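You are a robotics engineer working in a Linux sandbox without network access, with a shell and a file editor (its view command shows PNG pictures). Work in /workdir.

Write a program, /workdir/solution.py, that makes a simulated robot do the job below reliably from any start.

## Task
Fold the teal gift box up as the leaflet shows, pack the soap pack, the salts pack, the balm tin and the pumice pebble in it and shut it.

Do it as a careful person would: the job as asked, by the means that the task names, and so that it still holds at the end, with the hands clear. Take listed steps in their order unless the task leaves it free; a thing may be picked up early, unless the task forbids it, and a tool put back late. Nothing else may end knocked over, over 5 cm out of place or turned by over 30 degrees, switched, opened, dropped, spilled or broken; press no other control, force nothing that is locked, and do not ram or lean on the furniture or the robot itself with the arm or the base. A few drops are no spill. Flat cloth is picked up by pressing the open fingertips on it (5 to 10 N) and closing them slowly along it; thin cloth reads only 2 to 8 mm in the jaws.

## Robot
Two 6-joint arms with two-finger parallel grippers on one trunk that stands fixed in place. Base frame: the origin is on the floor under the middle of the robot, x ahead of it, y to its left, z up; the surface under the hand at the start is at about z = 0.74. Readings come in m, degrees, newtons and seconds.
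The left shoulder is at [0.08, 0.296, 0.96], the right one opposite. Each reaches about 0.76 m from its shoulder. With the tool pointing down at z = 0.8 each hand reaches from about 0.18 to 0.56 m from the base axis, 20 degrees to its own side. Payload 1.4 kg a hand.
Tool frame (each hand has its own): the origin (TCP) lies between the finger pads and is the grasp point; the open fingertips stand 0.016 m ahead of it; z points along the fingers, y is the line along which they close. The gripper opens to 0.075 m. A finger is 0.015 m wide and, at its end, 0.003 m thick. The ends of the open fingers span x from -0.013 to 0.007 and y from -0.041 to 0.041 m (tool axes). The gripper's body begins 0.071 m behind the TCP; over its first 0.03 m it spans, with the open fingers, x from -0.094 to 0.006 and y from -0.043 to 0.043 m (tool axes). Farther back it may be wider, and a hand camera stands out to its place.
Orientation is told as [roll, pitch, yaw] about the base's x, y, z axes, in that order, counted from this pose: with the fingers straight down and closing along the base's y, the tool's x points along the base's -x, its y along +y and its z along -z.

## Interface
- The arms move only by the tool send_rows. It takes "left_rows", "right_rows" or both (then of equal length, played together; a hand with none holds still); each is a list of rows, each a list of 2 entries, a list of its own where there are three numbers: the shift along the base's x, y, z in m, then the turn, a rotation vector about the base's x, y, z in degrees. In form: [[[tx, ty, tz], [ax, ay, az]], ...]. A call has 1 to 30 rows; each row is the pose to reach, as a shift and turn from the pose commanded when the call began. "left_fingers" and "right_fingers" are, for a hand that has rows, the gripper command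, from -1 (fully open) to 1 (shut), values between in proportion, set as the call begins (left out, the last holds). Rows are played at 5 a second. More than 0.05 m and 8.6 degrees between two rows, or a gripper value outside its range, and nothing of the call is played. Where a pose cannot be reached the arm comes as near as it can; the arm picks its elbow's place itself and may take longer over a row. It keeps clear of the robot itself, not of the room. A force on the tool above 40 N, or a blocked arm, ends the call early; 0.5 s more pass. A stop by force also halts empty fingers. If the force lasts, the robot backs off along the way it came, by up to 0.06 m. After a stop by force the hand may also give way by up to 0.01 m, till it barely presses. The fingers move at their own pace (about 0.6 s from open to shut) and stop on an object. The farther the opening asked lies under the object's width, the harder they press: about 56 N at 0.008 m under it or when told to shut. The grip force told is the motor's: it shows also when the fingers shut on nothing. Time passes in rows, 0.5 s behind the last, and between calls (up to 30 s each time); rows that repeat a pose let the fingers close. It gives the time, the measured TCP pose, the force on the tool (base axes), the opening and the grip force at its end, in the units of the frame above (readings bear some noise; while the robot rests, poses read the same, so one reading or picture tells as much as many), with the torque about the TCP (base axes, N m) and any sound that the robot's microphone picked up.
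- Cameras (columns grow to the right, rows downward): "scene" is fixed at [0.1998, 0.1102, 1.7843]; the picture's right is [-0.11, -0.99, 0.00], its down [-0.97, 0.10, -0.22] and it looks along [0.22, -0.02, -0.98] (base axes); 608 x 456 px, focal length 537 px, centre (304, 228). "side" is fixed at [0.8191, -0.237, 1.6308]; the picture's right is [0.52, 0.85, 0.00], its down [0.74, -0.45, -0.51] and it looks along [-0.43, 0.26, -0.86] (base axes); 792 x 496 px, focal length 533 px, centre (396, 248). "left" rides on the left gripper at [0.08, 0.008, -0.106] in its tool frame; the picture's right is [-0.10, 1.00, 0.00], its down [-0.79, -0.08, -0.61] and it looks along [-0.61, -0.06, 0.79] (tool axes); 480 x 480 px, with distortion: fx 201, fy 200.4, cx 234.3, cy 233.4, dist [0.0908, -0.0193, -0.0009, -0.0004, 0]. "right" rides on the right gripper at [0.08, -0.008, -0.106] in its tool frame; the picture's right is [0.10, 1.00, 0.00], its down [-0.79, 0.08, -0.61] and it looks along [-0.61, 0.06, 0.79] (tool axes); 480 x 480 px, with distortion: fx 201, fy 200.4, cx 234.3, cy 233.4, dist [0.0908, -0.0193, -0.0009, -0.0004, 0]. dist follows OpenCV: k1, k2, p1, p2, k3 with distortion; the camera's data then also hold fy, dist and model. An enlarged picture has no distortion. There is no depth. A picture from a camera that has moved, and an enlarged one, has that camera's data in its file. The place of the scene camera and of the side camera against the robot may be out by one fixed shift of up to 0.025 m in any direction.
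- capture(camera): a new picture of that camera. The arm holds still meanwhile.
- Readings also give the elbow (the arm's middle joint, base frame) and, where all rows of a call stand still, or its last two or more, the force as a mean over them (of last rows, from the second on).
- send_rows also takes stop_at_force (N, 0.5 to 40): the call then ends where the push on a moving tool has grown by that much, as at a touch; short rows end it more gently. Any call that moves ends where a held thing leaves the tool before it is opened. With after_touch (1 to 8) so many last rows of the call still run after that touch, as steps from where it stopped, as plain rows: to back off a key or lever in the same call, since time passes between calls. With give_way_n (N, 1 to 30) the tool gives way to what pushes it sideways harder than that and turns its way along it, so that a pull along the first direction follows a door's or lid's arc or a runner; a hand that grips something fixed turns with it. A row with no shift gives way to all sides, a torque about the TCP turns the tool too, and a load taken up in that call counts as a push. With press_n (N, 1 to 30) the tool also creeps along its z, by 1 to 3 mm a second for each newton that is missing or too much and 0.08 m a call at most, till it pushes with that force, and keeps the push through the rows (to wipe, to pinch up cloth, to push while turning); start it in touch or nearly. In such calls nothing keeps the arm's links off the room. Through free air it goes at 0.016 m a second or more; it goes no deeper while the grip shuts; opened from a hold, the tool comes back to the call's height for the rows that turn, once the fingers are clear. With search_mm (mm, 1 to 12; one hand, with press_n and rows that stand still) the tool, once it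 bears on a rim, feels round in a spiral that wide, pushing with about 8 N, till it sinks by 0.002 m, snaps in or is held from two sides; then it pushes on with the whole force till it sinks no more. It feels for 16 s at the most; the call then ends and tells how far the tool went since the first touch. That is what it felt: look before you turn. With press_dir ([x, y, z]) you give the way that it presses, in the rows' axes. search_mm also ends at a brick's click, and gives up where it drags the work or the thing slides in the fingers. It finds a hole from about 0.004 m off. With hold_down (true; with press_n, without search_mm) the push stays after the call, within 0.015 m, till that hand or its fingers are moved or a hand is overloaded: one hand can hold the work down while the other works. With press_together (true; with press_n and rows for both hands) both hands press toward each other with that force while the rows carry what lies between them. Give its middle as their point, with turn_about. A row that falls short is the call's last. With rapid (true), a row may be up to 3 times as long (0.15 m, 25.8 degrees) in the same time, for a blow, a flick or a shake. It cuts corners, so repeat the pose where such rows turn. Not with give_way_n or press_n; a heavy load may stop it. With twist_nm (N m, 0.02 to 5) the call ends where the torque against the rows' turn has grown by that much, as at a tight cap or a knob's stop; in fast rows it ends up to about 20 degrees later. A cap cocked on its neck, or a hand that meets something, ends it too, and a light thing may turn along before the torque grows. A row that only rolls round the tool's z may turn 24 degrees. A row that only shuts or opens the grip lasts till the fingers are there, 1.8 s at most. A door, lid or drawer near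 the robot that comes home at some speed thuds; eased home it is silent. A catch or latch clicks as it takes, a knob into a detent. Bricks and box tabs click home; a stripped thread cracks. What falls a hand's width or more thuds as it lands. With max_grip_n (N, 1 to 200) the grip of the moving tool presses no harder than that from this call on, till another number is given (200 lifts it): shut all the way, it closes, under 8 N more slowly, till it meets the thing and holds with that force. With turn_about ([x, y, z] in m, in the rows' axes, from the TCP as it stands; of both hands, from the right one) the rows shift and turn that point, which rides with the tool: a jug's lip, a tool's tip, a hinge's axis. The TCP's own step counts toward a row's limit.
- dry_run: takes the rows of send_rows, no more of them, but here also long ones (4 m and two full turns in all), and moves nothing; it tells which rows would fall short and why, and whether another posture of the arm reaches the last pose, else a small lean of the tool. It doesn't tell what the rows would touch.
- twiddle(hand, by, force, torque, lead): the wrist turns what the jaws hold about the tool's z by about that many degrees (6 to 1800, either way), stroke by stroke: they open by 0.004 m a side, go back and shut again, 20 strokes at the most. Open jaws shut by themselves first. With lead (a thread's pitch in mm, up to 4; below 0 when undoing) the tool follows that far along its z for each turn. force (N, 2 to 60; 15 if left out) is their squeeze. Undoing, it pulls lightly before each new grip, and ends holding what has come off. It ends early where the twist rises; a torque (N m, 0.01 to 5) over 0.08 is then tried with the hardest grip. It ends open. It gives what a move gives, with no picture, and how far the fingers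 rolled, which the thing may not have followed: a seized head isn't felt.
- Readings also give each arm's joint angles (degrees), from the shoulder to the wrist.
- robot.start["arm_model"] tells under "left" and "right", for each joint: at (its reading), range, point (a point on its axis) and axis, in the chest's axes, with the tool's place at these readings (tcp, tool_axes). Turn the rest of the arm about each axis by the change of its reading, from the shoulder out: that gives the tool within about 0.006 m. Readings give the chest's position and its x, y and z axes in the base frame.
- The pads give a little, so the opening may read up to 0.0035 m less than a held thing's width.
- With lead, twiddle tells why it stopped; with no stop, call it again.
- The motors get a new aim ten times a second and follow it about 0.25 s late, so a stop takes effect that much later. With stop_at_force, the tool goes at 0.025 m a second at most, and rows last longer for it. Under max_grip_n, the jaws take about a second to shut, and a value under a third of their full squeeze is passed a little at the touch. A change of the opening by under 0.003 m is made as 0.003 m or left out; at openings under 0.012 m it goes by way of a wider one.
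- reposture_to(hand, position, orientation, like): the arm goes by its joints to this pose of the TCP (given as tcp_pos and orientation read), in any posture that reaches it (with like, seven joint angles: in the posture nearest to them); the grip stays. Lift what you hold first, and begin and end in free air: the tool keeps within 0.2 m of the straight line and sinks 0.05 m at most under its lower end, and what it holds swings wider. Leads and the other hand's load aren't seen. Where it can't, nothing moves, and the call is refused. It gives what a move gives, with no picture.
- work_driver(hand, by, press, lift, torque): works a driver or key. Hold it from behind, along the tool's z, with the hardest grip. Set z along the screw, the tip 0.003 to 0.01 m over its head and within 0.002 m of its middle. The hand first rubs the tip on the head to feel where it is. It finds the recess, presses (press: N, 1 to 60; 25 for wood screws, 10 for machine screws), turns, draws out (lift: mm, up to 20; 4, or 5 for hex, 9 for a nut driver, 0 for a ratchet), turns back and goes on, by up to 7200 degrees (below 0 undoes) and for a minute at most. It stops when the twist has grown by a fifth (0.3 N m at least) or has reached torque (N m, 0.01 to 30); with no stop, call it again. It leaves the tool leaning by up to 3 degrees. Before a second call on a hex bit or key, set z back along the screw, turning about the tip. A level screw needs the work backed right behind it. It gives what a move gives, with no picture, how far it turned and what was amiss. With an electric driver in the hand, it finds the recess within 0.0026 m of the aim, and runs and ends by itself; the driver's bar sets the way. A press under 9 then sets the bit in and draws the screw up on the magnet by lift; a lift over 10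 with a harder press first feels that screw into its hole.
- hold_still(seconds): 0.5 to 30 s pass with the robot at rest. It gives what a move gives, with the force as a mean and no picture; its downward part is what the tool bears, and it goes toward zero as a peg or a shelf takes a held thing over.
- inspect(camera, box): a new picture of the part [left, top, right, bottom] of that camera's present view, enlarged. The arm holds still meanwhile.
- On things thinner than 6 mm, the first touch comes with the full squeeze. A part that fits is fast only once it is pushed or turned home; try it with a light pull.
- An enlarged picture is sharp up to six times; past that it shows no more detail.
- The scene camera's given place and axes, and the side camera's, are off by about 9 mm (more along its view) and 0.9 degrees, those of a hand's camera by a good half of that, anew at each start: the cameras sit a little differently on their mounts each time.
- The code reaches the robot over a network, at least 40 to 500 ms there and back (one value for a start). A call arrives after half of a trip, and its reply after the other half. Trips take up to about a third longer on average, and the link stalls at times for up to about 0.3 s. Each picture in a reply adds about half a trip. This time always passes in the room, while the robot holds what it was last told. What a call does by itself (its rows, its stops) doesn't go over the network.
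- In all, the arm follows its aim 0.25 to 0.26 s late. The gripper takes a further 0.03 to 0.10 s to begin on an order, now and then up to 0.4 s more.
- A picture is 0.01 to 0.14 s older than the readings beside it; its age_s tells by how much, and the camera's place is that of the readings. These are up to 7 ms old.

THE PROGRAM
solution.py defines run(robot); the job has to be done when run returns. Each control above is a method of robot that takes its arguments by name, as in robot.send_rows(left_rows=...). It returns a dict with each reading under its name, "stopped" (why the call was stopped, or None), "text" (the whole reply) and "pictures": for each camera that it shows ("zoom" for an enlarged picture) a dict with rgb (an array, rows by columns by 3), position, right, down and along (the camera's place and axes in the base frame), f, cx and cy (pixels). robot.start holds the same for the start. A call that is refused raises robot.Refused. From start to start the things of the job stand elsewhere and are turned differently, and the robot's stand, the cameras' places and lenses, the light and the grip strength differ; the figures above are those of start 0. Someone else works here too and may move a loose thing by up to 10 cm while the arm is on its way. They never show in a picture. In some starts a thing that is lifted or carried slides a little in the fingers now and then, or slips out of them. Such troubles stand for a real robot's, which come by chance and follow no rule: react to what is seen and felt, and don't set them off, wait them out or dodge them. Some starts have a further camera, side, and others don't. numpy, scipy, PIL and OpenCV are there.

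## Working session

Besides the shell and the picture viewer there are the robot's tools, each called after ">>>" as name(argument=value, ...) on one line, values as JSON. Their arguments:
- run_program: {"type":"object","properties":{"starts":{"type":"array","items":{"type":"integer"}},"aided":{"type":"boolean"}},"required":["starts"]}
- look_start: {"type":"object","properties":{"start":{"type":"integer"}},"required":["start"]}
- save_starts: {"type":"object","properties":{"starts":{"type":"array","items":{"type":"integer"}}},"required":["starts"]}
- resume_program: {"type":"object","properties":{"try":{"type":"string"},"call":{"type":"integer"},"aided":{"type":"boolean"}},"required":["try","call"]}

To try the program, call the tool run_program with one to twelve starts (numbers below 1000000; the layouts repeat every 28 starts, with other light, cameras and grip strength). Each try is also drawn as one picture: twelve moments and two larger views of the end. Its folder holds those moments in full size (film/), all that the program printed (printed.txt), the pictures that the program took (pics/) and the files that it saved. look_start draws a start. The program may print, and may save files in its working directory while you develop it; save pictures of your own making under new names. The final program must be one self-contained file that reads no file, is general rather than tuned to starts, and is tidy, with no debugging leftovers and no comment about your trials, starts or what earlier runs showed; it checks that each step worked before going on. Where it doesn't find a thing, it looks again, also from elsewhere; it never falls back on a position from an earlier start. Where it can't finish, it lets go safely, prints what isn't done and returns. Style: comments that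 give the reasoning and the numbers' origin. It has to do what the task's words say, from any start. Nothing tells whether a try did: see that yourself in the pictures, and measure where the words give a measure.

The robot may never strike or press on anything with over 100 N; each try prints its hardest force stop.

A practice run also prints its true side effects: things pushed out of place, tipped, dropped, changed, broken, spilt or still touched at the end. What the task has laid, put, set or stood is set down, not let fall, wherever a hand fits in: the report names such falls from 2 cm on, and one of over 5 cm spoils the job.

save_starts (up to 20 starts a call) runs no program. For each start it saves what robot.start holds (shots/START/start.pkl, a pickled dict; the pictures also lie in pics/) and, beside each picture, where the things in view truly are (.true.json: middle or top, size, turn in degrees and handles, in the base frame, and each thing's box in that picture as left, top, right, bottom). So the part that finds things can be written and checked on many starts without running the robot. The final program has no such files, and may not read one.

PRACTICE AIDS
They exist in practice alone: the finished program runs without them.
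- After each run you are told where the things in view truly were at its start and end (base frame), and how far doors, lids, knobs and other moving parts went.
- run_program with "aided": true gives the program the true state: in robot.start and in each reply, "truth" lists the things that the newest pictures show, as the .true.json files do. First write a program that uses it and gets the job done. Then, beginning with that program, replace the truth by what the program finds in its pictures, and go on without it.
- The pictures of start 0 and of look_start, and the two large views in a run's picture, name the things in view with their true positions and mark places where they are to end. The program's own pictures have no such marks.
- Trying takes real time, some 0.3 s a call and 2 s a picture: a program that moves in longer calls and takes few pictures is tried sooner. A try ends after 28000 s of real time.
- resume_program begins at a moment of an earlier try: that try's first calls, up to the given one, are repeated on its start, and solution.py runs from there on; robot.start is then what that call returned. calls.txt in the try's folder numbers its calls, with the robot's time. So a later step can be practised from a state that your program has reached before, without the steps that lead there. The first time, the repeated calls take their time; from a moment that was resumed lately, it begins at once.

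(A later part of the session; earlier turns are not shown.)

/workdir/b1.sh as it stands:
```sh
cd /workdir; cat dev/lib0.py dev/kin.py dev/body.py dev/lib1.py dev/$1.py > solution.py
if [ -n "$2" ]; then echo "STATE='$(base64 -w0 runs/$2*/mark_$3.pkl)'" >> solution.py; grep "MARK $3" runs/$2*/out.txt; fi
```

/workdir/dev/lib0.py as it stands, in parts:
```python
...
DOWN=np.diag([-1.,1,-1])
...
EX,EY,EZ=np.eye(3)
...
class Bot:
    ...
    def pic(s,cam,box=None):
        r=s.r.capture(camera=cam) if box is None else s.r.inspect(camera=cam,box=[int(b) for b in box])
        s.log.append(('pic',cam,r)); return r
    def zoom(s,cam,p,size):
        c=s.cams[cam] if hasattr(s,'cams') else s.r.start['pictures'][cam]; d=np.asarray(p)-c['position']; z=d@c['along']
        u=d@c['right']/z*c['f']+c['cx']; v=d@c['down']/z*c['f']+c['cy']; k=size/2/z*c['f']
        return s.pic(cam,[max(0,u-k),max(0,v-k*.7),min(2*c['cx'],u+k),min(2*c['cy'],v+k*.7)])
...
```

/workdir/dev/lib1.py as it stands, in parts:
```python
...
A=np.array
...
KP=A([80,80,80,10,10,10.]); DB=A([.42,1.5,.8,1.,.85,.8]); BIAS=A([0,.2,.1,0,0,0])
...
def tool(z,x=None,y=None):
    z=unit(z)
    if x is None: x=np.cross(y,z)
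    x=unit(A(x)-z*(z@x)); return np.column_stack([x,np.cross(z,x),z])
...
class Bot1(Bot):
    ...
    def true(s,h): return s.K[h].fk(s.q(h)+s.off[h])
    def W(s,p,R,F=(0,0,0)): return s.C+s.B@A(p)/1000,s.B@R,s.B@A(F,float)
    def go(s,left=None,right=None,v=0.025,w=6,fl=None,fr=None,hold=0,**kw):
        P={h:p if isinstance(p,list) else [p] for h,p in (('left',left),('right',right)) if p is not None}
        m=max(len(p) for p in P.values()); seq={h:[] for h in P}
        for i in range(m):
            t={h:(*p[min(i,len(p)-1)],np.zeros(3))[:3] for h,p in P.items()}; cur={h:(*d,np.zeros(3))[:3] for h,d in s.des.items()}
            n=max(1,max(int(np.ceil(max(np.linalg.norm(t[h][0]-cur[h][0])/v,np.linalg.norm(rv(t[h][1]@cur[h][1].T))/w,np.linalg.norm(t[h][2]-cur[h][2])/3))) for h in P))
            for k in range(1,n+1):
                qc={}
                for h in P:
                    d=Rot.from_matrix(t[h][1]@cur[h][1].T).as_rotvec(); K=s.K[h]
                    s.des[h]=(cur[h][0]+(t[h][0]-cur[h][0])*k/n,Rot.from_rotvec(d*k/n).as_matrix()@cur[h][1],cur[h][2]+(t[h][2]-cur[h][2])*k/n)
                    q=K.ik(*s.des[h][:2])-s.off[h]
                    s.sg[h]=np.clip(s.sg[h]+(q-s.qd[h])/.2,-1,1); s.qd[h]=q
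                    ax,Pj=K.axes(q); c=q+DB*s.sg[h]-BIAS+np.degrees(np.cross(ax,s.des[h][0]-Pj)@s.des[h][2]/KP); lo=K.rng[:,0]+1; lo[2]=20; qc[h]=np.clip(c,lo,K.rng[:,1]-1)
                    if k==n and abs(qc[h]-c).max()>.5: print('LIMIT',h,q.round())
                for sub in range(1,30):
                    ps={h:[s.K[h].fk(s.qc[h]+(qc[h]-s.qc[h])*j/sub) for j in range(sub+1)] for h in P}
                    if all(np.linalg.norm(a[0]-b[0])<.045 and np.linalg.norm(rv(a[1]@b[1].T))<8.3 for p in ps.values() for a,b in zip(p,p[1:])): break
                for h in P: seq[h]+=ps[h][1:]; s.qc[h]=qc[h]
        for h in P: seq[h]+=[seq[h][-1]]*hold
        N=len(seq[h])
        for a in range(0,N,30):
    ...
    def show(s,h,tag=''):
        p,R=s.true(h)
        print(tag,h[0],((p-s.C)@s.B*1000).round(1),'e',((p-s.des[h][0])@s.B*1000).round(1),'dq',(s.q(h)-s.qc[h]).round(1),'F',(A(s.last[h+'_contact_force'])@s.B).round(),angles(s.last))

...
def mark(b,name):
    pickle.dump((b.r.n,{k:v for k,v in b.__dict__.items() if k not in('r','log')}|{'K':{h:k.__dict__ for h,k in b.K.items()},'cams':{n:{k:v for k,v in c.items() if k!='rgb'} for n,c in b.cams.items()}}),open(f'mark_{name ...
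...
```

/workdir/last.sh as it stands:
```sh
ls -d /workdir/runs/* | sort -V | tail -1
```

>>> resume_program(try="012_start0", call=21, aided=true)

```text
start 0: the program ran to its end; ended at 77 s after 33 calls; force stops 0; side effects: gift box is still touched; gift box back is still touched; picture: runs/017_start0/film.png
truly, at the start (base frame, m): teal gift box middle [0.386, 0.062, 0.741], turned -159.0 degrees; soap pack middle [0.326, 0.433, 0.751], turned -120.0 degrees; teal gift box inside top [0.387, 0.061, 0.743], turned -159.0 degrees; salts pack middle [0.531, -0.302, 0.751], turned -141.0 degrees; balm tin middle [0.316, -0.292, 0.75], turned 1.0 degrees; pumice pebble middle [0.446, 0.416, 0.751], turned 67.0 degrees; teal gift box inner wall middle [0.325, 0.221, 0.741], turned to 0.0 degrees (shut 90.0, open 0.0); teal gift box right back ear middle [0.311, -0.091, 0.741], turned to 0.0 degrees (shut 90.0, open 0.0); teal gift box wall top middle [0.335, 0.196, 0.741], turned to -0.0 degrees (shut 90.0, open 0.0); teal gift box front wall middle [0.344, 0.17, 0.741], turned to -0.0 degrees (shut 90.0, open 0.0); teal gift box right lid wing middle [0.361, -0.194, 0.741], turned to 0.0 degrees (shut 90.0, open 0.0); teal gift box back wall middle [0.428, -0.046, 0.741], turned to -0.0 degrees (shut 90.0, open 0.0); teal gift box right side middle [0.269, 0.017, 0.741], turned to 0.0 degrees (shut 90.0, open 0.0); teal gift box left front ear middle [0.461, 0.217, 0.741], turned to -0.0 degrees (shut 90.0, open 0.0); teal gift box right front ear middle [0.227, 0.126, 0.741], turned to -0.0 degrees (shut 90.0, open 0.0); teal gift box lid middle [0.468, -0.149, 0.741], turned to 0.0 degrees (shut 90.0, open 0.0)
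truly, at the end (base frame, m): teal gift box middle [0.416, 0.073, 0.741], turned -169.0 degrees; soap pack middle [0.326, 0.433, 0.751], turned -120.0 degrees; teal gift box inside top [0.417, 0.071, 0.743], turned -169.0 degrees; salts pack middle [0.531, -0.304, 0.751], turned -142.0 degrees; balm tin middle [0.316, -0.292, 0.75], turned 1.0 degrees; pumice pebble middle [0.446, 0.416, 0.751], turned 67.0 degrees; teal gift box right side middle [0.293, 0.05, 0.742], turned to 0.0 degrees (shut 90.0, open 0.0); teal gift box back wall middle [0.438, -0.041, 0.741], turned to -0.0 degrees (shut 90.0, open 0.0); teal gift box left side middle [0.54, 0.096, 0.742], turned to 0.0 degrees (shut 90.0, open 0.0); teal gift box right front ear middle [0.271, 0.165, 0.742], turned to 0.0 degrees (shut 90.0, open 0.0); teal gift box left back ear middle [0.561, -0.017, 0.742], turned to 0.0 degrees (shut 90.0, open 0.0); teal gift box front wall middle [0.395, 0.187, 0.742], turned to 0.0 degrees (shut 90.0, open 0.0); teal gift box right back ear middle [0.314, -0.063, 0.742], turned to 0.0 degrees (shut 90.0, open 0.0); teal gift box wall top middle [0.39, 0.214, 0.742], turned to -0.0 degrees (shut 90.0, open 0.0); teal gift box left front ear middle [0.518, 0.212, 0.742], turned to 0.0 degrees (shut 90.0, open 0.0); teal gift box inner wall middle [0.385, 0.24, 0.742], turned to -0.0 degrees (shut 90.0, open 0.0)
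truly, parts that move: teal gift box inner wall turns from 90 (shut) to 0 (open) degrees: 0 at the start, 0 to 0 on the way, -0 at the end; teal gift box right back ear turns from 90 (shut) to 0 (open) degrees: 0 at the start, 0 to 0 on the way, 0 at the end; teal gift box wall top turns from 90 (shut) to 0 (open) degrees: -0 at the start, -0 to -0 on the way, -0 at the end; teal gift box front wall turns from 90 (shut) to 0 (open) degrees: -0 at the start, -0 to -0 on the way, 0 at the end; teal gift box right lid wing turns from 90 (shut) to 0 (open) degrees: 0 at the start, 0 to 0 on the way, 0 at the end; teal gift box back wall turns from 90 (shut) to 0 (open) degrees: -0 at the start, -0 to -0 on the way, -0 at the end; teal gift box right side turns from 90 (shut) to 0 (open) degrees: 0 at the start, 0 to 7.1 on the way, 0 at the end; teal gift box left front ear turns from 90 (shut) to 0 (open) degrees: -0 at the start, -0 to -0 on the way, 0 at the end
```

```bash
cd /workdir && cat $(./last.sh)/out.txt | cut -c1-260; ls $(./last.sh)/pics
```

```text
best [ 26.  45. 120.  90.  30.]
 r [19.4 -9.8  2.3] e [ 4.4 -4.8 -0.7] dq [ 0.2 -8.  -0.9  3.1 -8.3  0.3] F [ 4.  3. 20.] {'box': ([0.415, 0.072, 0.741], -169.0, 0)}
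 l [-117.3   26.2   10.7] e [-0.6  1.2  4. ] dq [-0.4 -2.  -0.7  1.9 -0.8 -0.5] F [ 1.  0. 11.] {'box': ([0.415, 0.072, 0.741], -169.0, 0)}
-1 l [-111.8   28.3    5.9] e [-33.    3.3  -2.8] dq [ 2.1 -1.5  0.9  3.9 -4.5  2.7] F [-10.   5.   7.] {'box': ([0.415, 0.072, 0.741], -169.0, 0)}
6 l [-110.8   28.3    7.1] e [-32.    3.3  -8.6] dq [ 1.8  2.4  1.   2.7 -4.8  2.5] F [-7. -3. -5.] {'box': ([0.415, 0.073, 0.741], -169.0, 0)}
15 l [-109.9   29.4   13.4] e [-31.1   4.4 -11.3] dq [ 1.6  2.6  1.4  2.  -4.8  2.3] F [-6. -3. -7.] {'right side': 7.0, 'box': ([0.416, 0.073, 0.742], -169.0, 0)}
25 l [-83.2  27.3  32.7] e [-6.4  2.3 -2. ] dq [ 0.2  1.7  1.   0.1 -1.   0.7] F [-1. -0. -4.] {'box': ([0.416, 0.073, 0.741], -169.0, 0)}
35 l [-79.1  23.2  43. ] e [-5.3 -1.8 -1.8] dq [ 0.5  1.6  1.  -0.8 -0.9  0.7] F [-2.  1. -4.] {'box': ([0.416, 0.073, 0.741], -169.0, 0)}
40 l [-73.8  23.4  48.9] e [-5.  -1.6 -0.8] dq [ 0.4  1.5  1.  -0.7 -0.8  0.7] F [-2.  0. -4.] {'box': ([0.416, 0.073, 0.741], -169.0, 0)}
MARK b 44
-95 l [-65.2  25.   46.6] e [-6.5  0.  -3.2] dq [ 0.6 -1.3  1.3 -0.8 -0.6  0.9] F [-5.  6.  0.] {'box': ([0.416, 0.073, 0.741], -169.0, 0)}
-85 l [-54.3  24.7  46.4] e [-5.5 -0.3 -3.3] dq [ 0.5 -1.3  1.4 -1.1 -0.5  0.9] F [-6.  6.  1.] {'box': ([0.416, 0.073, 0.741], -169.0, 0)}
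-150 l [-112.4   23.4   46.7] e [ 1.4 -1.6  2. ] dq [-0.5  1.6 -1.1  1.2 -0.7 -0.9] F [ 5. -6. -2.] {'box': ([0.416, 0.073, 0.741], -169.0, 0)}
 l [-113.    23.8   46.7] e [ 0.8 -1.2  2. ] dq [-0.4  1.5 -0.9  1.1 -0.6 -0.7] F [ 3. -4. -2.] {'box': ([0.416, 0.073, 0.741], -169.0, 0)}
MARK c 54
035_side.json
035_side.png
055_left.json
055_left.png
066_left.json
066_left.png
067_side.json
067_side.png
```

```bash
cd /workdir
cat > dev/e7.py <<'E'
def toggle(b,h,crease,out,L,xs,a=20,P=20,G=10,ts=(5,10,15,20,25,30)):
    "crease point (mm, box), out = unit outward direction"
    out=A(out,float); c=A(crease,float); I=c-out*a+[0,0,3]; al=np.cross(EZ,out)*xs
    def pose(t,w,F=0,dz=0):
        u=out*np.cos(np.radians(t))+EZ*np.sin(np.radians(t)); z=out*np.sin(np.radians(t))-EZ*np.cos(np.radians(t))
        return b.W(I+u*w/2+[0,0,dz],tool(z,x=al),[0,0,-F])
    f='f'+h[0]
    b.go(**{h:pose(-3,75,0,30),f:-1})
    b.go(**{h:[pose(-3,75),pose(-3,75,P)]},v=.008); b.show(h,'down')
    b.go(**{h:pose(-3,70,P),f:1},max_grip_n=G,hold=5); w=b.last[h+'_gripper_width']*1000; b.show(h,'w %.1f'%w)
    for t in ts:
        b.go(**{h:pose(t,w,P)},w=2); w=b.last[h+'_gripper_width']*1000; b.show(h,'t %d w %.1f g %.1f'%(t,w,b.last[h+'_gripper_force']))
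        if w<40: break
    b.pic(h); b.zoom('side',b.W(c,np.eye(3))[0],.25)
    b.go(**{h:pose(t,75,0),f:-1},hold=2); b.go(**{h:pose(t,75,0,50)}); b.show(h,'free')
def main(b):
    b.go(right=(A([.25,-.3,1.]),DOWN))
    toggle(b,'left',[101.5,0,0],[1,0,0],48,1)
    b.last=b.r.hold_still(seconds=5); b.show('left')
    mark(b,'a')
E
./b1.sh e7
```

```text
(no output)
```

>>> run_program(starts=[0], aided=true)

```text
start 0: the program ran to its end; ended at 30 s after 21 calls; force stops 0; side effects: none; picture: runs/018_start0/film.png
truly, at the start (base frame, m): teal gift box middle [0.386, 0.062, 0.741], turned -159.0 degrees; soap pack middle [0.326, 0.433, 0.751], turned -120.0 degrees; teal gift box inside top [0.387, 0.061, 0.743], turned -159.0 degrees; salts pack middle [0.531, -0.302, 0.751], turned -141.0 degrees; balm tin middle [0.316, -0.292, 0.75], turned 1.0 degrees; pumice pebble middle [0.446, 0.416, 0.751], turned 67.0 degrees; teal gift box inner wall middle [0.325, 0.221, 0.741], turned to 0.0 degrees (shut 90.0, open 0.0); teal gift box right back ear middle [0.311, -0.091, 0.741], turned to 0.0 degrees (shut 90.0, open 0.0); teal gift box wall top middle [0.335, 0.196, 0.741], turned to -0.0 degrees (shut 90.0, open 0.0); teal gift box front wall middle [0.344, 0.17, 0.741], turned to -0.0 degrees (shut 90.0, open 0.0); teal gift box right lid wing middle [0.361, -0.194, 0.741], turned to 0.0 degrees (shut 90.0, open 0.0); teal gift box back wall middle [0.428, -0.046, 0.741], turned to -0.0 degrees (shut 90.0, open 0.0); teal gift box right side middle [0.269, 0.017, 0.741], turned to 0.0 degrees (shut 90.0, open 0.0); teal gift box left front ear middle [0.461, 0.217, 0.741], turned to -0.0 degrees (shut 90.0, open 0.0);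 teal gift box right front ear middle [0.227, 0.126, 0.741], turned to -0.0 degrees (shut 90.0, open 0.0); teal gift box lid middle [0.468, -0.149, 0.741], turned to 0.0 degrees (shut 90.0, open 0.0)
truly, at the end (base frame, m): teal gift box middle [0.386, 0.062, 0.742], turned -159.0 degrees; soap pack middle [0.326, 0.433, 0.751], turned -120.0 degrees; teal gift box inside top [0.387, 0.06, 0.743], turned -159.0 degrees; salts pack middle [0.531, -0.302, 0.751], turned -141.0 degrees; balm tin middle [0.316, -0.292, 0.75], turned 1.0 degrees; pumice pebble middle [0.446, 0.416, 0.751], turned 67.0 degrees; teal gift box left side middle [0.503, 0.107, 0.742], turned to 0.1 degrees (shut 90.0, open 0.0); teal gift box left front ear middle [0.461, 0.217, 0.742], turned to 0.0 degrees (shut 90.0, open 0.0); teal gift box left back ear middle [0.545, 0.0, 0.742], turned to 0.0 degrees (shut 90.0, open 0.0); teal gift box front wall middle [0.344, 0.17, 0.742], turned to 0.0 degrees (shut 90.0, open 0.0); teal gift box back wall middle [0.428, -0.046, 0.742], turned to -0.0 degrees (shut 90.0, open 0.0); teal gift box wall top middle [0.335, 0.195, 0.742], turned to -0.0 degrees (shut 90.0, open 0.0); teal gift box inner wall middle [0.325, 0.221, 0.742], turned to -0.0 degrees (shut 90.0, open 0.0); gift box leaflet middle [0.727, 0.098, 0.873], turned -94.0 degrees; teal gift box left lid wing middle [0.577, -0.11, 0.742], turned to 0.0 degrees (shut 90.0, open 0.0); teal gift box right side middle [0.269, 0.017, 0.742], turned to 0.0 degrees (shut 90.0, open 0.0)
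truly, parts that move: teal gift box inner wall turns from 90 (shut) to 0 (open) degrees: 0 at the start, 0 to 0 on the way, -0 at the end; teal gift box right back ear turns from 90 (shut) to 0 (open) degrees: 0 at the start, 0 to 0 on the way, 0 at the end; teal gift box wall top turns from 90 (shut) to 0 (open) degrees: -0 at the start, -0 to -0 on the way, -0 at the end; teal gift box front wall turns from 90 (shut) to 0 (open) degrees: -0 at the start, -0 to -0 on the way, 0 at the end; teal gift box right lid wing turns from 90 (shut) to 0 (open) degrees: 0 at the start, 0 to 0 on the way, 0 at the end; teal gift box back wall turns from 90 (shut) to 0 (open) degrees: -0 at the start, -0 to -0 on the way, -0 at the end; teal gift box right side turns from 90 (shut) to 0 (open) degrees: 0 at the start, 0 to 0 on the way, 0 at the end; teal gift box left front ear turns from 90 (shut) to 0 (open) degrees: -0 at the start, -0 to -0 on the way, 0 at the end
```

```bash
cd /workdir && cat $(./last.sh)/out.txt | cut -c1-260; ls $(./last.sh)/pics
```

```text
down l [118.   -0.6  -4.2] e [-0.9 -0.6 -5.2] dq [-0.1 -7.4 -3.3  4.8  4.   0.9] F [-2.  1. 21.] {'box': ([0.386, 0.062, 0.741], -159.0, 0)}
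w 61.7 l [117.1  -0.8  -2.9] e [ 0.6 -0.8 -4. ] dq [-0.4 -4.7 -3.   4.4  3.5 -0.1] F [ 4. -4. 16.] {'box': ([0.389, 0.063, 0.741], -159.0, 0)}
t 5 w 61.2 g 8.4 l [116.2  -1.9   1.9] e [ 4.  -1.9 -3.7] dq [-1.3 -4.6 -3.6  1.5  2.1 -2.5] F [ 8. -4. 16.] {'left side': 9.4, 'box': ([0.389, 0.063, 0.741], -159.0, 0)}
t 10 w 61.0 g 6.4 l [114.9  -2.7   4.2] e [ 3.2 -2.7 -4.1] dq [-1.4 -4.5 -3.9  0.2  2.8 -3.2] F [ 9. -4. 16.] {'left side': 15.4, 'box': ([0.389, 0.063, 0.741], -159.0, 0)}
t 15 w 18.2 g 0.2 l [99.2 -2.6  1.6] e [-11.8  -2.6  -9.3] dq [-0.3 -4.6 -2.8 -0.7  3.4 -1.4] F [ 4. -3. 12.] {'box': ([0.389, 0.063, 0.741], -159.0, 0)}
free l [124.1   2.6  64.6] e [6.4 2.6 1.9] dq [-0.1  1.3  1.4 -1.9  0.3  0.4] F [-1.  1. -4.] {'box': ([0.386, 0.062, 0.742], -159.0, 0)}
 l [122.3   5.   65.8] e [4.6 5.  3.1] dq [-0.1  1.2  1.3 -1.   0.3  0.3] F [ 0. -1. -3.] {'box': ([0.386, 0.062, 0.742], -159.0, 0)}
MARK a 21
000_left.json
000_left.png
000_right.json
000_right.png
000_scene.json
000_scene.png
000_side.json
000_side.png
018_left.json
018_left.png
019_zoom.json
019_zoom.png
```

```bash
cd /workdir && sed -i "s/toggle(b,'left',\[101.5,0,0\],\[1,0,0\],48,1)/toggle(b,'left',[101.5,0,0],[1,0,0],48,1,a=24,P=26,G=20,ts=(8,14,20,26,32,40,50))/" dev/e7.py && ./b1.sh e7
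```

```text
(no output)
```

>>> run_program(starts=[0], aided=true)

```text
start 0: the program ran to its end; ended at 34 s after 23 calls; force stops 0; side effects: none; picture: runs/019_start0/film.png
truly, at the start (base frame, m): teal gift box middle [0.386, 0.062, 0.741], turned -159.0 degrees; soap pack middle [0.326, 0.433, 0.751], turned -120.0 degrees; teal gift box inside top [0.387, 0.061, 0.743], turned -159.0 degrees; salts pack middle [0.531, -0.302, 0.751], turned -141.0 degrees; balm tin middle [0.316, -0.292, 0.75], turned 1.0 degrees; pumice pebble middle [0.446, 0.416, 0.751], turned 67.0 degrees; teal gift box inner wall middle [0.325, 0.221, 0.741], turned to 0.0 degrees (shut 90.0, open 0.0); teal gift box right back ear middle [0.311, -0.091, 0.741], turned to 0.0 degrees (shut 90.0, open 0.0); teal gift box wall top middle [0.335, 0.196, 0.741], turned to -0.0 degrees (shut 90.0, open 0.0); teal gift box front wall middle [0.344, 0.17, 0.741], turned to -0.0 degrees (shut 90.0, open 0.0); teal gift box right lid wing middle [0.361, -0.194, 0.741], turned to 0.0 degrees (shut 90.0, open 0.0); teal gift box back wall middle [0.428, -0.046, 0.741], turned to -0.0 degrees (shut 90.0, open 0.0); teal gift box right side middle [0.269, 0.017, 0.741], turned to 0.0 degrees (shut 90.0, open 0.0); teal gift box left front ear middle [0.461, 0.217, 0.741], turned to -0.0 degrees (shut 90.0, open 0.0); teal gift box right front ear middle [0.227, 0.126, 0.741], turned to -0.0 degrees (shut 90.0, open 0.0); teal gift box lid middle [0.468, -0.149, 0.741], turned to 0.0 degrees (shut 90.0, open 0.0)
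truly, at the end (base frame, m): teal gift box middle [0.368, 0.051, 0.742], turned -158.0 degrees; soap pack middle [0.326, 0.433, 0.751], turned -120.0 degrees; teal gift box inside top [0.368, 0.049, 0.743], turned -158.0 degrees; salts pack middle [0.531, -0.302, 0.751], turned -141.0 degrees; balm tin middle [0.316, -0.292, 0.75], turned 1.0 degrees; pumice pebble middle [0.446, 0.416, 0.751], turned 67.0 degrees; teal gift box left side middle [0.484, 0.098, 0.745], turned to 7.3 degrees (shut 90.0, open 0.0); teal gift box left front ear middle [0.44, 0.207, 0.745], turned to 0.0 degrees (shut 90.0, open 0.0); teal gift box left back ear middle [0.527, -0.009, 0.745], turned to 0.0 degrees (shut 90.0, open 0.0); teal gift box front wall middle [0.324, 0.158, 0.742], turned to 0.1 degrees (shut 90.0, open 0.0); teal gift box back wall middle [0.411, -0.056, 0.741], turned to -0.0 degrees (shut 90.0, open 0.0); teal gift box wall top middle [0.314, 0.183, 0.742], turned to -0.0 degrees (shut 90.0, open 0.0); teal gift box inner wall middle [0.304, 0.208, 0.742], turned to -0.0 degrees (shut 90.0, open 0.0); gift box leaflet middle [0.727, 0.098, 0.873], turned -94.0 degrees; teal gift box left lid wing middle [0.561, -0.118, 0.742], turned to 0.0 degrees (shut 90.0, open 0.0); teal gift box right side middle [0.251, 0.004, 0.742], turned to 0.0 degrees (shut 90.0, open 0.0)
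truly, parts that move: teal gift box inner wall turns from 90 (shut) to 0 (open) degrees: 0 at the start, 0 to 0 on the way, -0 at the end; teal gift box right back ear turns from 90 (shut) to 0 (open) degrees: 0 at the start, 0 to 0 on the way, 0 at the end; teal gift box wall top turns from 90 (shut) to 0 (open) degrees: -0 at the start, -0 to -0 on the way, -0 at the end; teal gift box front wall turns from 90 (shut) to 0 (open) degrees: -0 at the start, -0 to 0.1 on the way, 0.1 at the end; teal gift box right lid wing turns from 90 (shut) to 0 (open) degrees: 0 at the start, 0 to 0 on the way, 0 at the end; teal gift box back wall turns from 90 (shut) to 0 (open) degrees: -0 at the start, -0 to 0.1 on the way, -0 at the end; teal gift box right side turns from 90 (shut) to 0 (open) degrees: 0 at the start, 0 to 0 on the way, 0 at the end; teal gift box left front ear turns from 90 (shut) to 0 (open) degrees: -0 at the start, -0 to -0 on the way, 0 at the end
```

```bash
cd /workdir && cat $(./last.sh)/out.txt | cut -c1-260; ls $(./last.sh)/pics | tr '\n' ' '
```

```text
down l [113.7   0.2  -6.2] e [-1.2  0.2 -7.2] dq [-0.1 -9.2 -3.9  5.8  4.8  0.9] F [-3.  2. 26.] {'box': ([0.386, 0.062, 0.741], -159.0, 0)}
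w 66.7 l [111.8  -0.5  -4.2] e [-0.6 -0.5 -5.3] dq [-0.4 -7.1 -2.7  4.9  4.2 -0.1] F [ 2. -1. 22.] {'box': ([0.388, 0.063, 0.741], -159.0, 0)}
t 8 w 66.0 g 16.1 l [109.7  -0.5   0.8] e [-0.8 -0.5 -6.8] dq [-1.5 -6.4 -4.3  1.3  3.  -3.4] F [ 8. -3. 21.] {'left side': 12.6, 'box': ([0.388, 0.063, 0.741], -159.0, 0)}
t 14 w 65.3 g 16.1 l [108.2  -0.9   4.2] e [-1.4 -0.9 -6.7] dq [-1.5 -6.4 -4.7 -0.5  4.6 -4.1] F [ 7. -3. 22.] {'left side': 20.6, 'box': ([0.388, 0.063, 0.741], -159.0, 0)}
t 20 w 57.8 g 8.9 l [109.6  -1.    7. ] e [ 1.4 -1.  -7.2] dq [-1.6 -6.6 -4.1 -3.7  7.2 -4.6] F [ 7. -0. 18.] {'left side': 28.1, 'box': ([0.388, 0.063, 0.741], -159.0, 0)}
t 26 w 30.5 g 0.0 l [102.1  -0.6   3.3] e [ -1.4  -0.6 -12.4] dq [-1.4 -5.9 -4.1 -5.6  9.1 -3.9] F [ 8. -3. 19.] {'left side': 6.8, 'box': ([0.381, 0.059, 0.742], -158.0, 0)}
free l [114.5  -1.8  70.6] e [ 3.3 -1.8  1.2] dq [ 0.1  1.7  0.5 -1.3 -0.4  0.5] F [-0.  0. -3.] {'left side': 7.3, 'box': ([0.368, 0.051, 0.742], -158.0, 0)}
 l [112.9   0.6  71.4] e [1.7 0.6 2. ] dq [ 0.1  1.6  0.4 -0.4 -0.4  0.5] F [-0. -1. -3.] {'left side': 7.3, 'box': ([0.368, 0.051, 0.742], -158.0, 0)}
MARK a 23
000_left.json 000_left.png 000_right.json 000_right.png 000_scene.json 000_scene.png 000_side.json 000_side.png 020_left.json 020_left.png 021_zoom.json 021_zoom.png 
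```

```bash
cd /workdir
cat > dev/lib2.py <<'E'
def fw(w): return float(np.clip(1-2*w/75,-1,1))
def sd(x): return np.sin(np.radians(x))
def cd(x): return np.cos(np.radians(x))
def ang(b,*names):
    return {t['name'][14:]:t['now'] for t in b.last['truth'] if 'now' in t and (t['name'][14:] in names or abs(t['now'])>1)}
class Rock:
    def __init__(s,b,h,crease,out,xs,a=22,P=24):
        s.b=b;s.h=h;s.out=A(out,float);s.c=A(crease,float);s.I=s.c-s.out*a+[0,0,3];s.al=np.cross(EZ,s.out)*xs;s.P=P;s.f='f'+h[0]
    def pose(s,t,w,F=None,dz=0):
        F=s.P if F is None else F
        u=s.out*cd(t)+EZ*sd(t); z=s.out*sd(t)-EZ*cd(t)
        return s.b.W(s.I+u*w/2+[0,0,dz],tool(z,x=s.al),[0,0,-F])
    def go(s,p,g=None,tag='',**kw):
        if g is not None: kw[s.f]=fw(g)
        s.b.go(**{s.h:p},**kw); s.w=s.b.last[s.h+'_gripper_width']*1000
        if tag: s.b.show(s.h,'%s w %.1f g %.0f'%(tag,s.w,s.b.last[s.h+'_gripper_force']))
    def down(s):
        s.go(s.pose(-3,75,0,30),75); s.go([s.pose(-3,75,0),s.pose(-3,75)],v=.012)
    def stroke(s,t,t0=0,G=20,g=0,dw=0):
        s.go(s.pose(t0,70),g,max_grip_n=G,hold=3,tag='pinch'); w=s.w
        s.go(s.pose(t,w-dw),w=3,tag='t%d'%t)
    def back(s,t): s.go([s.pose(t,75),s.pose(t,75),s.pose(0,75)],75,tag='back')
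    def up(s): s.go([s.pose(0,75,0),s.pose(0,75,0,70)],tag='up')
E
sed -i 's/dev\/lib1.py/dev\/lib1.py dev\/lib2.py/' b1.sh
cat > dev/e7.py <<'E'
def main(b):
    b.go(right=(A([.25,-.3,1.]),DOWN))
    r=Rock(b,'left',[101.5,0,0],[1,0,0],1)
    r.down(); r.stroke(19,-3); r.back(19); r.stroke(38,dw=7); r.back(38); r.stroke(35,g=30,dw=15); b.pic('left'); b.zoom('side',b.W(r.c,np.eye(3))[0],.25); r.back(35)
    for g in (35,25,15,8):
        r.go(r.pose(10,g),g,hold=5,tag='close'); r.go(r.pose(10,60),60,hold=3,tag='open')
    r.back(10); r.up()
    b.last=b.r.hold_still(seconds=10); b.show('left')
    mark(b,'a')
E
./b1.sh e7
```

```text
(no output)
```

>>> run_program(starts=[0], aided=true)

```text
start 0: the program ran to its end; ended at 58 s after 45 calls; force stops 0; side effects: gift box is still touched; picture: runs/020_start0/film.png
truly, at the start (base frame, m): teal gift box middle [0.386, 0.062, 0.741], turned -159.0 degrees; soap pack middle [0.326, 0.433, 0.751], turned -120.0 degrees; teal gift box inside top [0.387, 0.061, 0.743], turned -159.0 degrees; salts pack middle [0.531, -0.302, 0.751], turned -141.0 degrees; balm tin middle [0.316, -0.292, 0.75], turned 1.0 degrees; pumice pebble middle [0.446, 0.416, 0.751], turned 67.0 degrees; teal gift box inner wall middle [0.325, 0.221, 0.741], turned to 0.0 degrees (shut 90.0, open 0.0); teal gift box right back ear middle [0.311, -0.091, 0.741], turned to 0.0 degrees (shut 90.0, open 0.0); teal gift box wall top middle [0.335, 0.196, 0.741], turned to -0.0 degrees (shut 90.0, open 0.0); teal gift box front wall middle [0.344, 0.17, 0.741], turned to -0.0 degrees (shut 90.0, open 0.0); teal gift box right lid wing middle [0.361, -0.194, 0.741], turned to 0.0 degrees (shut 90.0, open 0.0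); teal gift box back wall middle [0.428, -0.046, 0.741], turned to -0.0 degrees (shut 90.0, open 0.0); teal gift box right side middle [0.269, 0.017, 0.741], turned to 0.0 degrees (shut 90.0, open 0.0); teal gift box left front ear middle [0.461, 0.217, 0.741], turned to -0.0 degrees (shut 90.0, open 0.0); teal gift box right front ear middle [0.227, 0.126, 0.741], turned to -0.0 degrees (shut 90.0, open 0.0); teal gift box lid middle [0.468, -0.149, 0.741], turned to 0.0 degrees (shut 90.0, open 0.0)
truly, at the end (base frame, m): teal gift box middle [0.371, 0.052, 0.741], turned -158.0 degrees; soap pack middle [0.326, 0.433, 0.751], turned -120.0 degrees; teal gift box inside top [0.372, 0.051, 0.743], turned -158.0 degrees; salts pack middle [0.531, -0.302, 0.751], turned -141.0 degrees; balm tin middle [0.316, -0.292, 0.75], turned 1.0 degrees; pumice pebble middle [0.446, 0.416, 0.751], turned 67.0 degrees; teal gift box left side middle [0.486, 0.098, 0.751], turned to 23.9 degrees (shut 90.0, open 0.0); teal gift box left back ear middle [0.528, -0.01, 0.751], turned to 0.0 degrees (shut 90.0, open 0.0); teal gift box left front ear middle [0.443, 0.207, 0.751], turned to 0.0 degrees (shut 90.0, open 0.0); teal gift box back wall middle [0.413, -0.055, 0.742], turned to 0.0 degrees (shut 90.0, open 0.0); teal gift box front wall middle [0.329, 0.16, 0.742], turned to 0.1 degrees (shut 90.0, open 0.0); teal gift box wall top middle [0.319, 0.186, 0.742], turned to -0.0 degrees (shut 90.0, open 0.0); teal gift box inner wall middle [0.309, 0.211, 0.742], turned to -0.0 degrees (shut 90.0, open 0.0); gift box leaflet middle [0.727, 0.098, 0.873], turned -94.0 degrees; teal gift box left lid wing middle [0.563, -0.119, 0.742], turned to 0.0 degrees (shut 90.0,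 open 0.0); teal gift box lid middle [0.454, -0.158, 0.742], turned to -0.0 degrees (shut 90.0, open 0.0)
truly, parts that move: teal gift box inner wall turns from 90 (shut) to 0 (open) degrees: 0 at the start, 0 to 0 on the way, -0 at the end; teal gift box right back ear turns from 90 (shut) to 0 (open) degrees: 0 at the start, 0 to 0 on the way, 0 at the end; teal gift box wall top turns from 90 (shut) to 0 (open) degrees: -0 at the start, -0 to -0 on the way, -0 at the end; teal gift box front wall turns from 90 (shut) to 0 (open) degrees: -0 at the start, -0 to 0.1 on the way, 0.1 at the end; teal gift box right lid wing turns from 90 (shut) to 0 (open) degrees: 0 at the start, 0 to 0 on the way, 0 at the end; teal gift box back wall turns from 90 (shut) to 0 (open) degrees: -0 at the start, -0 to -0 on the way, 0 at the end; teal gift box right side turns from 90 (shut) to 0 (open) degrees: 0 at the start, 0 to 0 on the way, 0 at the end; teal gift box left front ear turns from 90 (shut) to 0 (open) degrees: -0 at the start, -0 to -0 on the way, 0 at the end
```

```bash
cd /workdir && cat $(./last.sh)/out.txt | cut -c1-260; ls $(./last.sh)/pics | tr '\n' ' '
```

```text
pinch w 64.8 g 16 l [114.8  -0.8  -3.7] e [ 0.3 -0.8 -4.9] dq [-0.4 -6.  -3.4  5.1  4.1 -0.1] F [ 6. -6. 19.] {'box': ([0.389, 0.063, 0.741], -159.0, 0)}
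t19 w 59.8 g 10 l [110.9  -1.1   6.5] e [ 0.8 -1.1 -7.1] dq [-1.6 -5.6 -4.5 -2.3  5.8 -4.4] F [ 8. -3. 18.] {'left side': 26.9, 'box': ([0.389, 0.063, 0.741], -159.0, 0)}
back w 74.6 g 0 l [126.2  -1.1  -2.8] e [ 9.2 -1.1 -5.8] dq [-0.3 -8.5 -3.   1.3  4.9 -0.1] F [ 1.  3. 24.] {'left side': 7.9, 'box': ([0.387, 0.062, 0.741], -159.0, 0)}
pinch w 55.2 g 16 l [117.   -2.   -2.3] e [ 2.5 -2.  -5.3] dq [-1.  -6.3 -3.2  3.2  2.5 -1. ] F [ 4.  0. 18.] {'left side': 7.9, 'box': ([0.387, 0.062, 0.741], -159.0, 0)}
t38 w 43.4 g 16 l [102.8  -4.4  11.2] e [ 4.3 -4.4 -6.6] dq [-2.  -5.7 -4.7 -6.6  9.9 -5.8] F [10. -5. 18.] {'left side': 41.9, 'box': ([0.379, 0.057, 0.741], -159.0, 0)}
back w 74.6 g 0 l [123.   -3.4  -2.8] e [ 6.  -3.4 -5.8] dq [-0.  -8.1 -3.8  2.   4.6  0.5] F [ 1.  2. 24.] {'left side': 16.6, 'box': ([0.376, 0.055, 0.742], -158.0, 0)}
pinch w 44.4 g 16 l [107.7  -4.   -3. ] e [-6.8 -4.  -6. ] dq [-0.6 -6.2 -3.2  4.1  1.1 -0.2] F [-1.  4. 18.] {'left side': 16.6, 'box': ([0.377, 0.056, 0.742], -158.0, 0)}
t35 w 42.5 g 16 l [98.8 -5.1  9.6] e [ 7.2 -5.1 -1.8] dq [-1.9 -6.  -4.4 -6.6 10.7 -6.1] F [ 9. -4. 18.] {'left side': 54.8, 'box': ([0.376, 0.056, 0.741], -158.0, 0)}
back w 74.6 g 0 l [119.5  -4.4  -3. ] e [ 2.5 -4.4 -6. ] dq [ 0.1 -8.2 -3.6  2.2  3.8  0.4] F [ 1.  1. 23.] {'left side': 25.8, 'box': ([0.373, 0.054, 0.741], -158.0, 0)}
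close w 44.6 g 6 l [103.7  -6.1   2. ] e [ 7.  -6.1 -4. ] dq [-1.3 -5.6 -4.5 -0.8  4.7 -2.6] F [ 6. -3. 18.] {'left side': 25.7, 'box': ([0.374, 0.054, 0.742], -158.0, 0)}
open w 59.5 g 0 l [113.1  -4.3   2.4] e [ 4.  -4.3 -5.8] dq [ 0.1 -7.9 -3.9 -1.6  6.4 -0.6] F [-1.  2. 23.] {'left side': 23.7, 'box': ([0.373, 0.054, 0.742], -158.0, 0)}
close w 44.6 g 16 l [103.5  -6.9   2.7] e [11.7 -6.9 -2.5] dq [-1.3 -5.4 -4.9 -1.   5.5 -2.8] F [ 6. -2. 19.] {'left side': 24.0, 'box': ([0.374, 0.054, 0.741], -158.0, 0)}
open w 59.0 g 0 l [112.1  -4.6   2.2] e [ 3.1 -4.6 -6.1] dq [ 0.1 -8.1 -3.5 -1.9  6.3 -0.6] F [-2.  2. 24.] {'left side': 24.0, 'box': ([0.373, 0.053, 0.742], -158.0, 0)}
close w 44.6 g 16 l [101.9  -6.    2.3] e [15. -6. -2.] dq [-1.5 -5.7 -4.2 -2.   6.  -3. ] F [ 8. -3. 20.] {'left side': 24.3, 'box': ([0.373, 0.053, 0.741], -158.0, 0)}
open w 59.0 g 0 l [111.7  -5.4   2.9] e [ 2.6 -5.4 -5.3] dq [ 0.2 -8.2 -3.5 -1.9  6.5 -0.5] F [-1.  1. 24.] {'left side': 24.2, 'box': ([0.372, 0.053, 0.742], -158.0, 0)}
close w 44.4 g 16 l [100.7  -6.3   2.4] e [17.3 -6.3 -1.2] dq [-1.7 -5.6 -4.4 -2.   6.2 -3.2] F [ 9. -3. 19.] {'left side': 25.1, 'box': ([0.372, 0.053, 0.741], -158.0, 0)}
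open w 60.0 g 0 l [110.9  -5.1   2.3] e [ 1.8 -5.1 -6. ] dq [ 0.1 -7.9 -4.  -1.3  6.2 -0.5] F [-2.  2. 23.] {'left side': 24.8, 'box': ([0.371, 0.052, 0.741], -158.0, 0)}
back w 74.6 g 0 l [117.6  -5.1  -3.5] e [ 0.6 -5.1 -6.5] dq [ 0.2 -8.3 -3.3  2.1  3.5  0.5] F [-1.  1. 23.] {'left side': 23.9, 'box': ([0.371, 0.052, 0.741], -158.0, 0)}
DRY left hand would fall short: row 11, 12 (row 11: the arm can't take that pose from this posture; short by 0.013 m and 0.0 degrees; no clear posture reaches the last pose from here; it does with the tool turned by [5.0, -14.0, 2.0] degrees about the base axe
lution.py", line 229, in go
    s.b.go(**{s.h:p},**kw); s.w=s.b.last[s.h+'_gripper_width']*1000
    ~~~~~~^^^^^^^^^^^^^^^^
  File "solution.py", line 169, in go
    if 'short' in d['text'] and not hasattr(s,'nodry'): print('DRY',d['text'][:400]); raise SystemError('dry')
                                                                                      ^^^^^^^^^^^^^^^^^^^^^^^^
SystemError: dry

000_left.json 000_left.png 000_right.json 000_right.png 000_scene.json 000_scene.png 000_side.json 000_side.png 028_left.json 028_left.png 029_zoom.json 029_zoom.png 
```

```bash
cd /workdir && python3 - <<'E'
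s=open('dev/lib1.py').read()
s=s.replace("def W(s,p,R,F=(0,0,0)): return s.C+s.B@A(p)/1000,s.B@R,s.B@A(F,float)","def W(s,p,R,F=(0,0,0),at=None): return s.C+s.B@A(p)/1000,s.B@R,np.r_[s.B@A(F,float),np.zeros(3) if at is None else s.B@np.cross(A(at)-A(p),F)/1000]")
s=s.replace("t={h:(*p[min(i,len(p)-1)],np.zeros(3))[:3] for h,p in P.items()}; cur={h:(*d,np.zeros(3))[:3]","t={h:(*p[min(i,len(p)-1)],np.zeros(6))[:3] for h,p in P.items()}; cur={h:(*d,np.zeros(6))[:3]")
s=s.replace("np.degrees(np.cross(ax,s.des[h][0]-Pj)@s.des[h][2]/KP)","np.degrees((np.cross(ax,s.des[h][0]-Pj)@s.des[h][2][:3]+ax@s.des[h][2][3:])/KP)")
s=s.replace("np.linalg.norm(t[h][2]-cur[h][2])/3)","np.linalg.norm(t[h][2]-cur[h][2])/6)")
open('dev/lib1.py','w').write(s)
s=open('dev/lib2.py').read()
s=s.replace("tool(z,x=s.al),[0,0,-F])","tool(z,x=s.al),[0,0,-F],s.I+[0,0,dz]+(u*w*.35 if t<0 else 0))")
s=s.replace("s.pose(0,75,0,70)","s.pose(10,75,0,55)")
open('dev/lib2.py','w').write(s)
E
cat > dev/e7.py <<'E'
def main(b):
    b.go(right=(A([.25,-.3,1.]),DOWN))
    r=Rock(b,'left',[101.5,0,0],[1,0,0],1,a=24,P=30)
    r.down(); r.stroke(20,-3,G=16); r.back(20); mark(b,'a'); r.stroke(35,dw=7,G=12); r.back(35); r.stroke(35,g=30,dw=15,G=10);  r.back(35); r.stroke(40,g=20,dw=15,G=10); b.pic('left'); b.zoom('side',b.W(r.c,np.eye(3))[0],.25); r.back(40)
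    mark(b,'b')
    for g,t in ((25,10),(15,10),(8,10),(8,25),(8,40)):
        r.go(r.pose(t,g),g,hold=5,tag='close'); r.go(r.pose(t,70),70,hold=3,tag='open')
    r.back(t); r.up()
    b.last=b.r.hold_still(seconds=10); b.show('left')
    mark(b,'c')
E
./b1.sh e7
```

```text
(no output)
```

>>> run_program(starts=[0], aided=true)

```text
start 0: the program ran to its end; ended at 88 s after 57 calls; force stops 0; side effects: none; picture: runs/021_start0/film.png
truly, at the start (base frame, m): teal gift box middle [0.386, 0.062, 0.741], turned -159.0 degrees; soap pack middle [0.326, 0.433, 0.751], turned -120.0 degrees; teal gift box inside top [0.387, 0.061, 0.743], turned -159.0 degrees; salts pack middle [0.531, -0.302, 0.751], turned -141.0 degrees; balm tin middle [0.316, -0.292, 0.75], turned 1.0 degrees; pumice pebble middle [0.446, 0.416, 0.751], turned 67.0 degrees; teal gift box inner wall middle [0.325, 0.221, 0.741], turned to 0.0 degrees (shut 90.0, open 0.0); teal gift box right back ear middle [0.311, -0.091, 0.741], turned to 0.0 degrees (shut 90.0, open 0.0); teal gift box wall top middle [0.335, 0.196, 0.741], turned to -0.0 degrees (shut 90.0, open 0.0); teal gift box front wall middle [0.344, 0.17, 0.741], turned to -0.0 degrees (shut 90.0, open 0.0); teal gift box right lid wing middle [0.361, -0.194, 0.741], turned to 0.0 degrees (shut 90.0, open 0.0); teal gift box back wall middle [0.428, -0.046, 0.741], turned to -0.0 degrees (shut 90.0, open 0.0); teal gift box right side middle [0.269, 0.017, 0.741], turned to 0.0 degrees (shut 90.0, open 0.0); teal gift box left front ear middle [0.461, 0.217, 0.741], turned to -0.0 degrees (shut 90.0, open 0.0); teal gift box right front ear middle [0.227, 0.126, 0.741], turned to -0.0 degrees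 (shut 90.0, open 0.0); teal gift box lid middle [0.468, -0.149, 0.741], turned to 0.0 degrees (shut 90.0, open 0.0)
truly, at the end (base frame, m): teal gift box middle [0.375, 0.054, 0.742], turned -158.0 degrees; soap pack middle [0.326, 0.433, 0.751], turned -120.0 degrees; teal gift box inside top [0.376, 0.053, 0.743], turned -158.0 degrees; salts pack middle [0.531, -0.302, 0.751], turned -141.0 degrees; balm tin middle [0.316, -0.292, 0.75], turned 1.0 degrees; pumice pebble middle [0.446, 0.416, 0.751], turned 67.0 degrees; teal gift box left side middle [0.49, 0.1, 0.752], turned to 25.6 degrees (shut 90.0, open 0.0); teal gift box left back ear middle [0.532, -0.007, 0.752], turned to 0.0 degrees (shut 90.0, open 0.0); teal gift box left front ear middle [0.446, 0.209, 0.752], turned to 0.0 degrees (shut 90.0, open 0.0); teal gift box back wall middle [0.418, -0.053, 0.742], turned to 0.0 degrees (shut 90.0, open 0.0); teal gift box front wall middle [0.332, 0.162, 0.742], turned to 0.1 degrees (shut 90.0, open 0.0); teal gift box wall top middle [0.322, 0.187, 0.742], turned to -0.0 degrees (shut 90.0, open 0.0); gift box leaflet middle [0.727, 0.098, 0.873], turned -94.0 degrees; teal gift box inner wall middle [0.312, 0.212, 0.742], turned to -0.0 degrees (shut 90.0, open 0.0); teal gift box left lid wing middle [0.568, -0.116, 0.742], turned to 0.0 degrees (shut 90.0, open 0.0); teal gift box right side middle [0.258, 0.008, 0.742], turned to 0.0 degrees (shut 90.0, open 0.0)
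truly, parts that move: teal gift box inner wall turns from 90 (shut) to 0 (open) degrees: 0 at the start, 0 to 0 on the way, -0 at the end; teal gift box right back ear turns from 90 (shut) to 0 (open) degrees: 0 at the start, 0 to 0 on the way, 0 at the end; teal gift box wall top turns from 90 (shut) to 0 (open) degrees: -0 at the start, -0 to -0 on the way, -0 at the end; teal gift box front wall turns from 90 (shut) to 0 (open) degrees: -0 at the start, -0 to 0.1 on the way, 0.1 at the end; teal gift box right lid wing turns from 90 (shut) to 0 (open) degrees: 0 at the start, 0 to 0 on the way, 0 at the end; teal gift box back wall turns from 90 (shut) to 0 (open) degrees: -0 at the start, -0 to 0.1 on the way, 0 at the end; teal gift box right side turns from 90 (shut) to 0 (open) degrees: 0 at the start, 0 to 0 on the way, 0 at the end; teal gift box left front ear turns from 90 (shut) to 0 (open) degrees: -0 at the start, -0 to -0 on the way, 0 at the end
```

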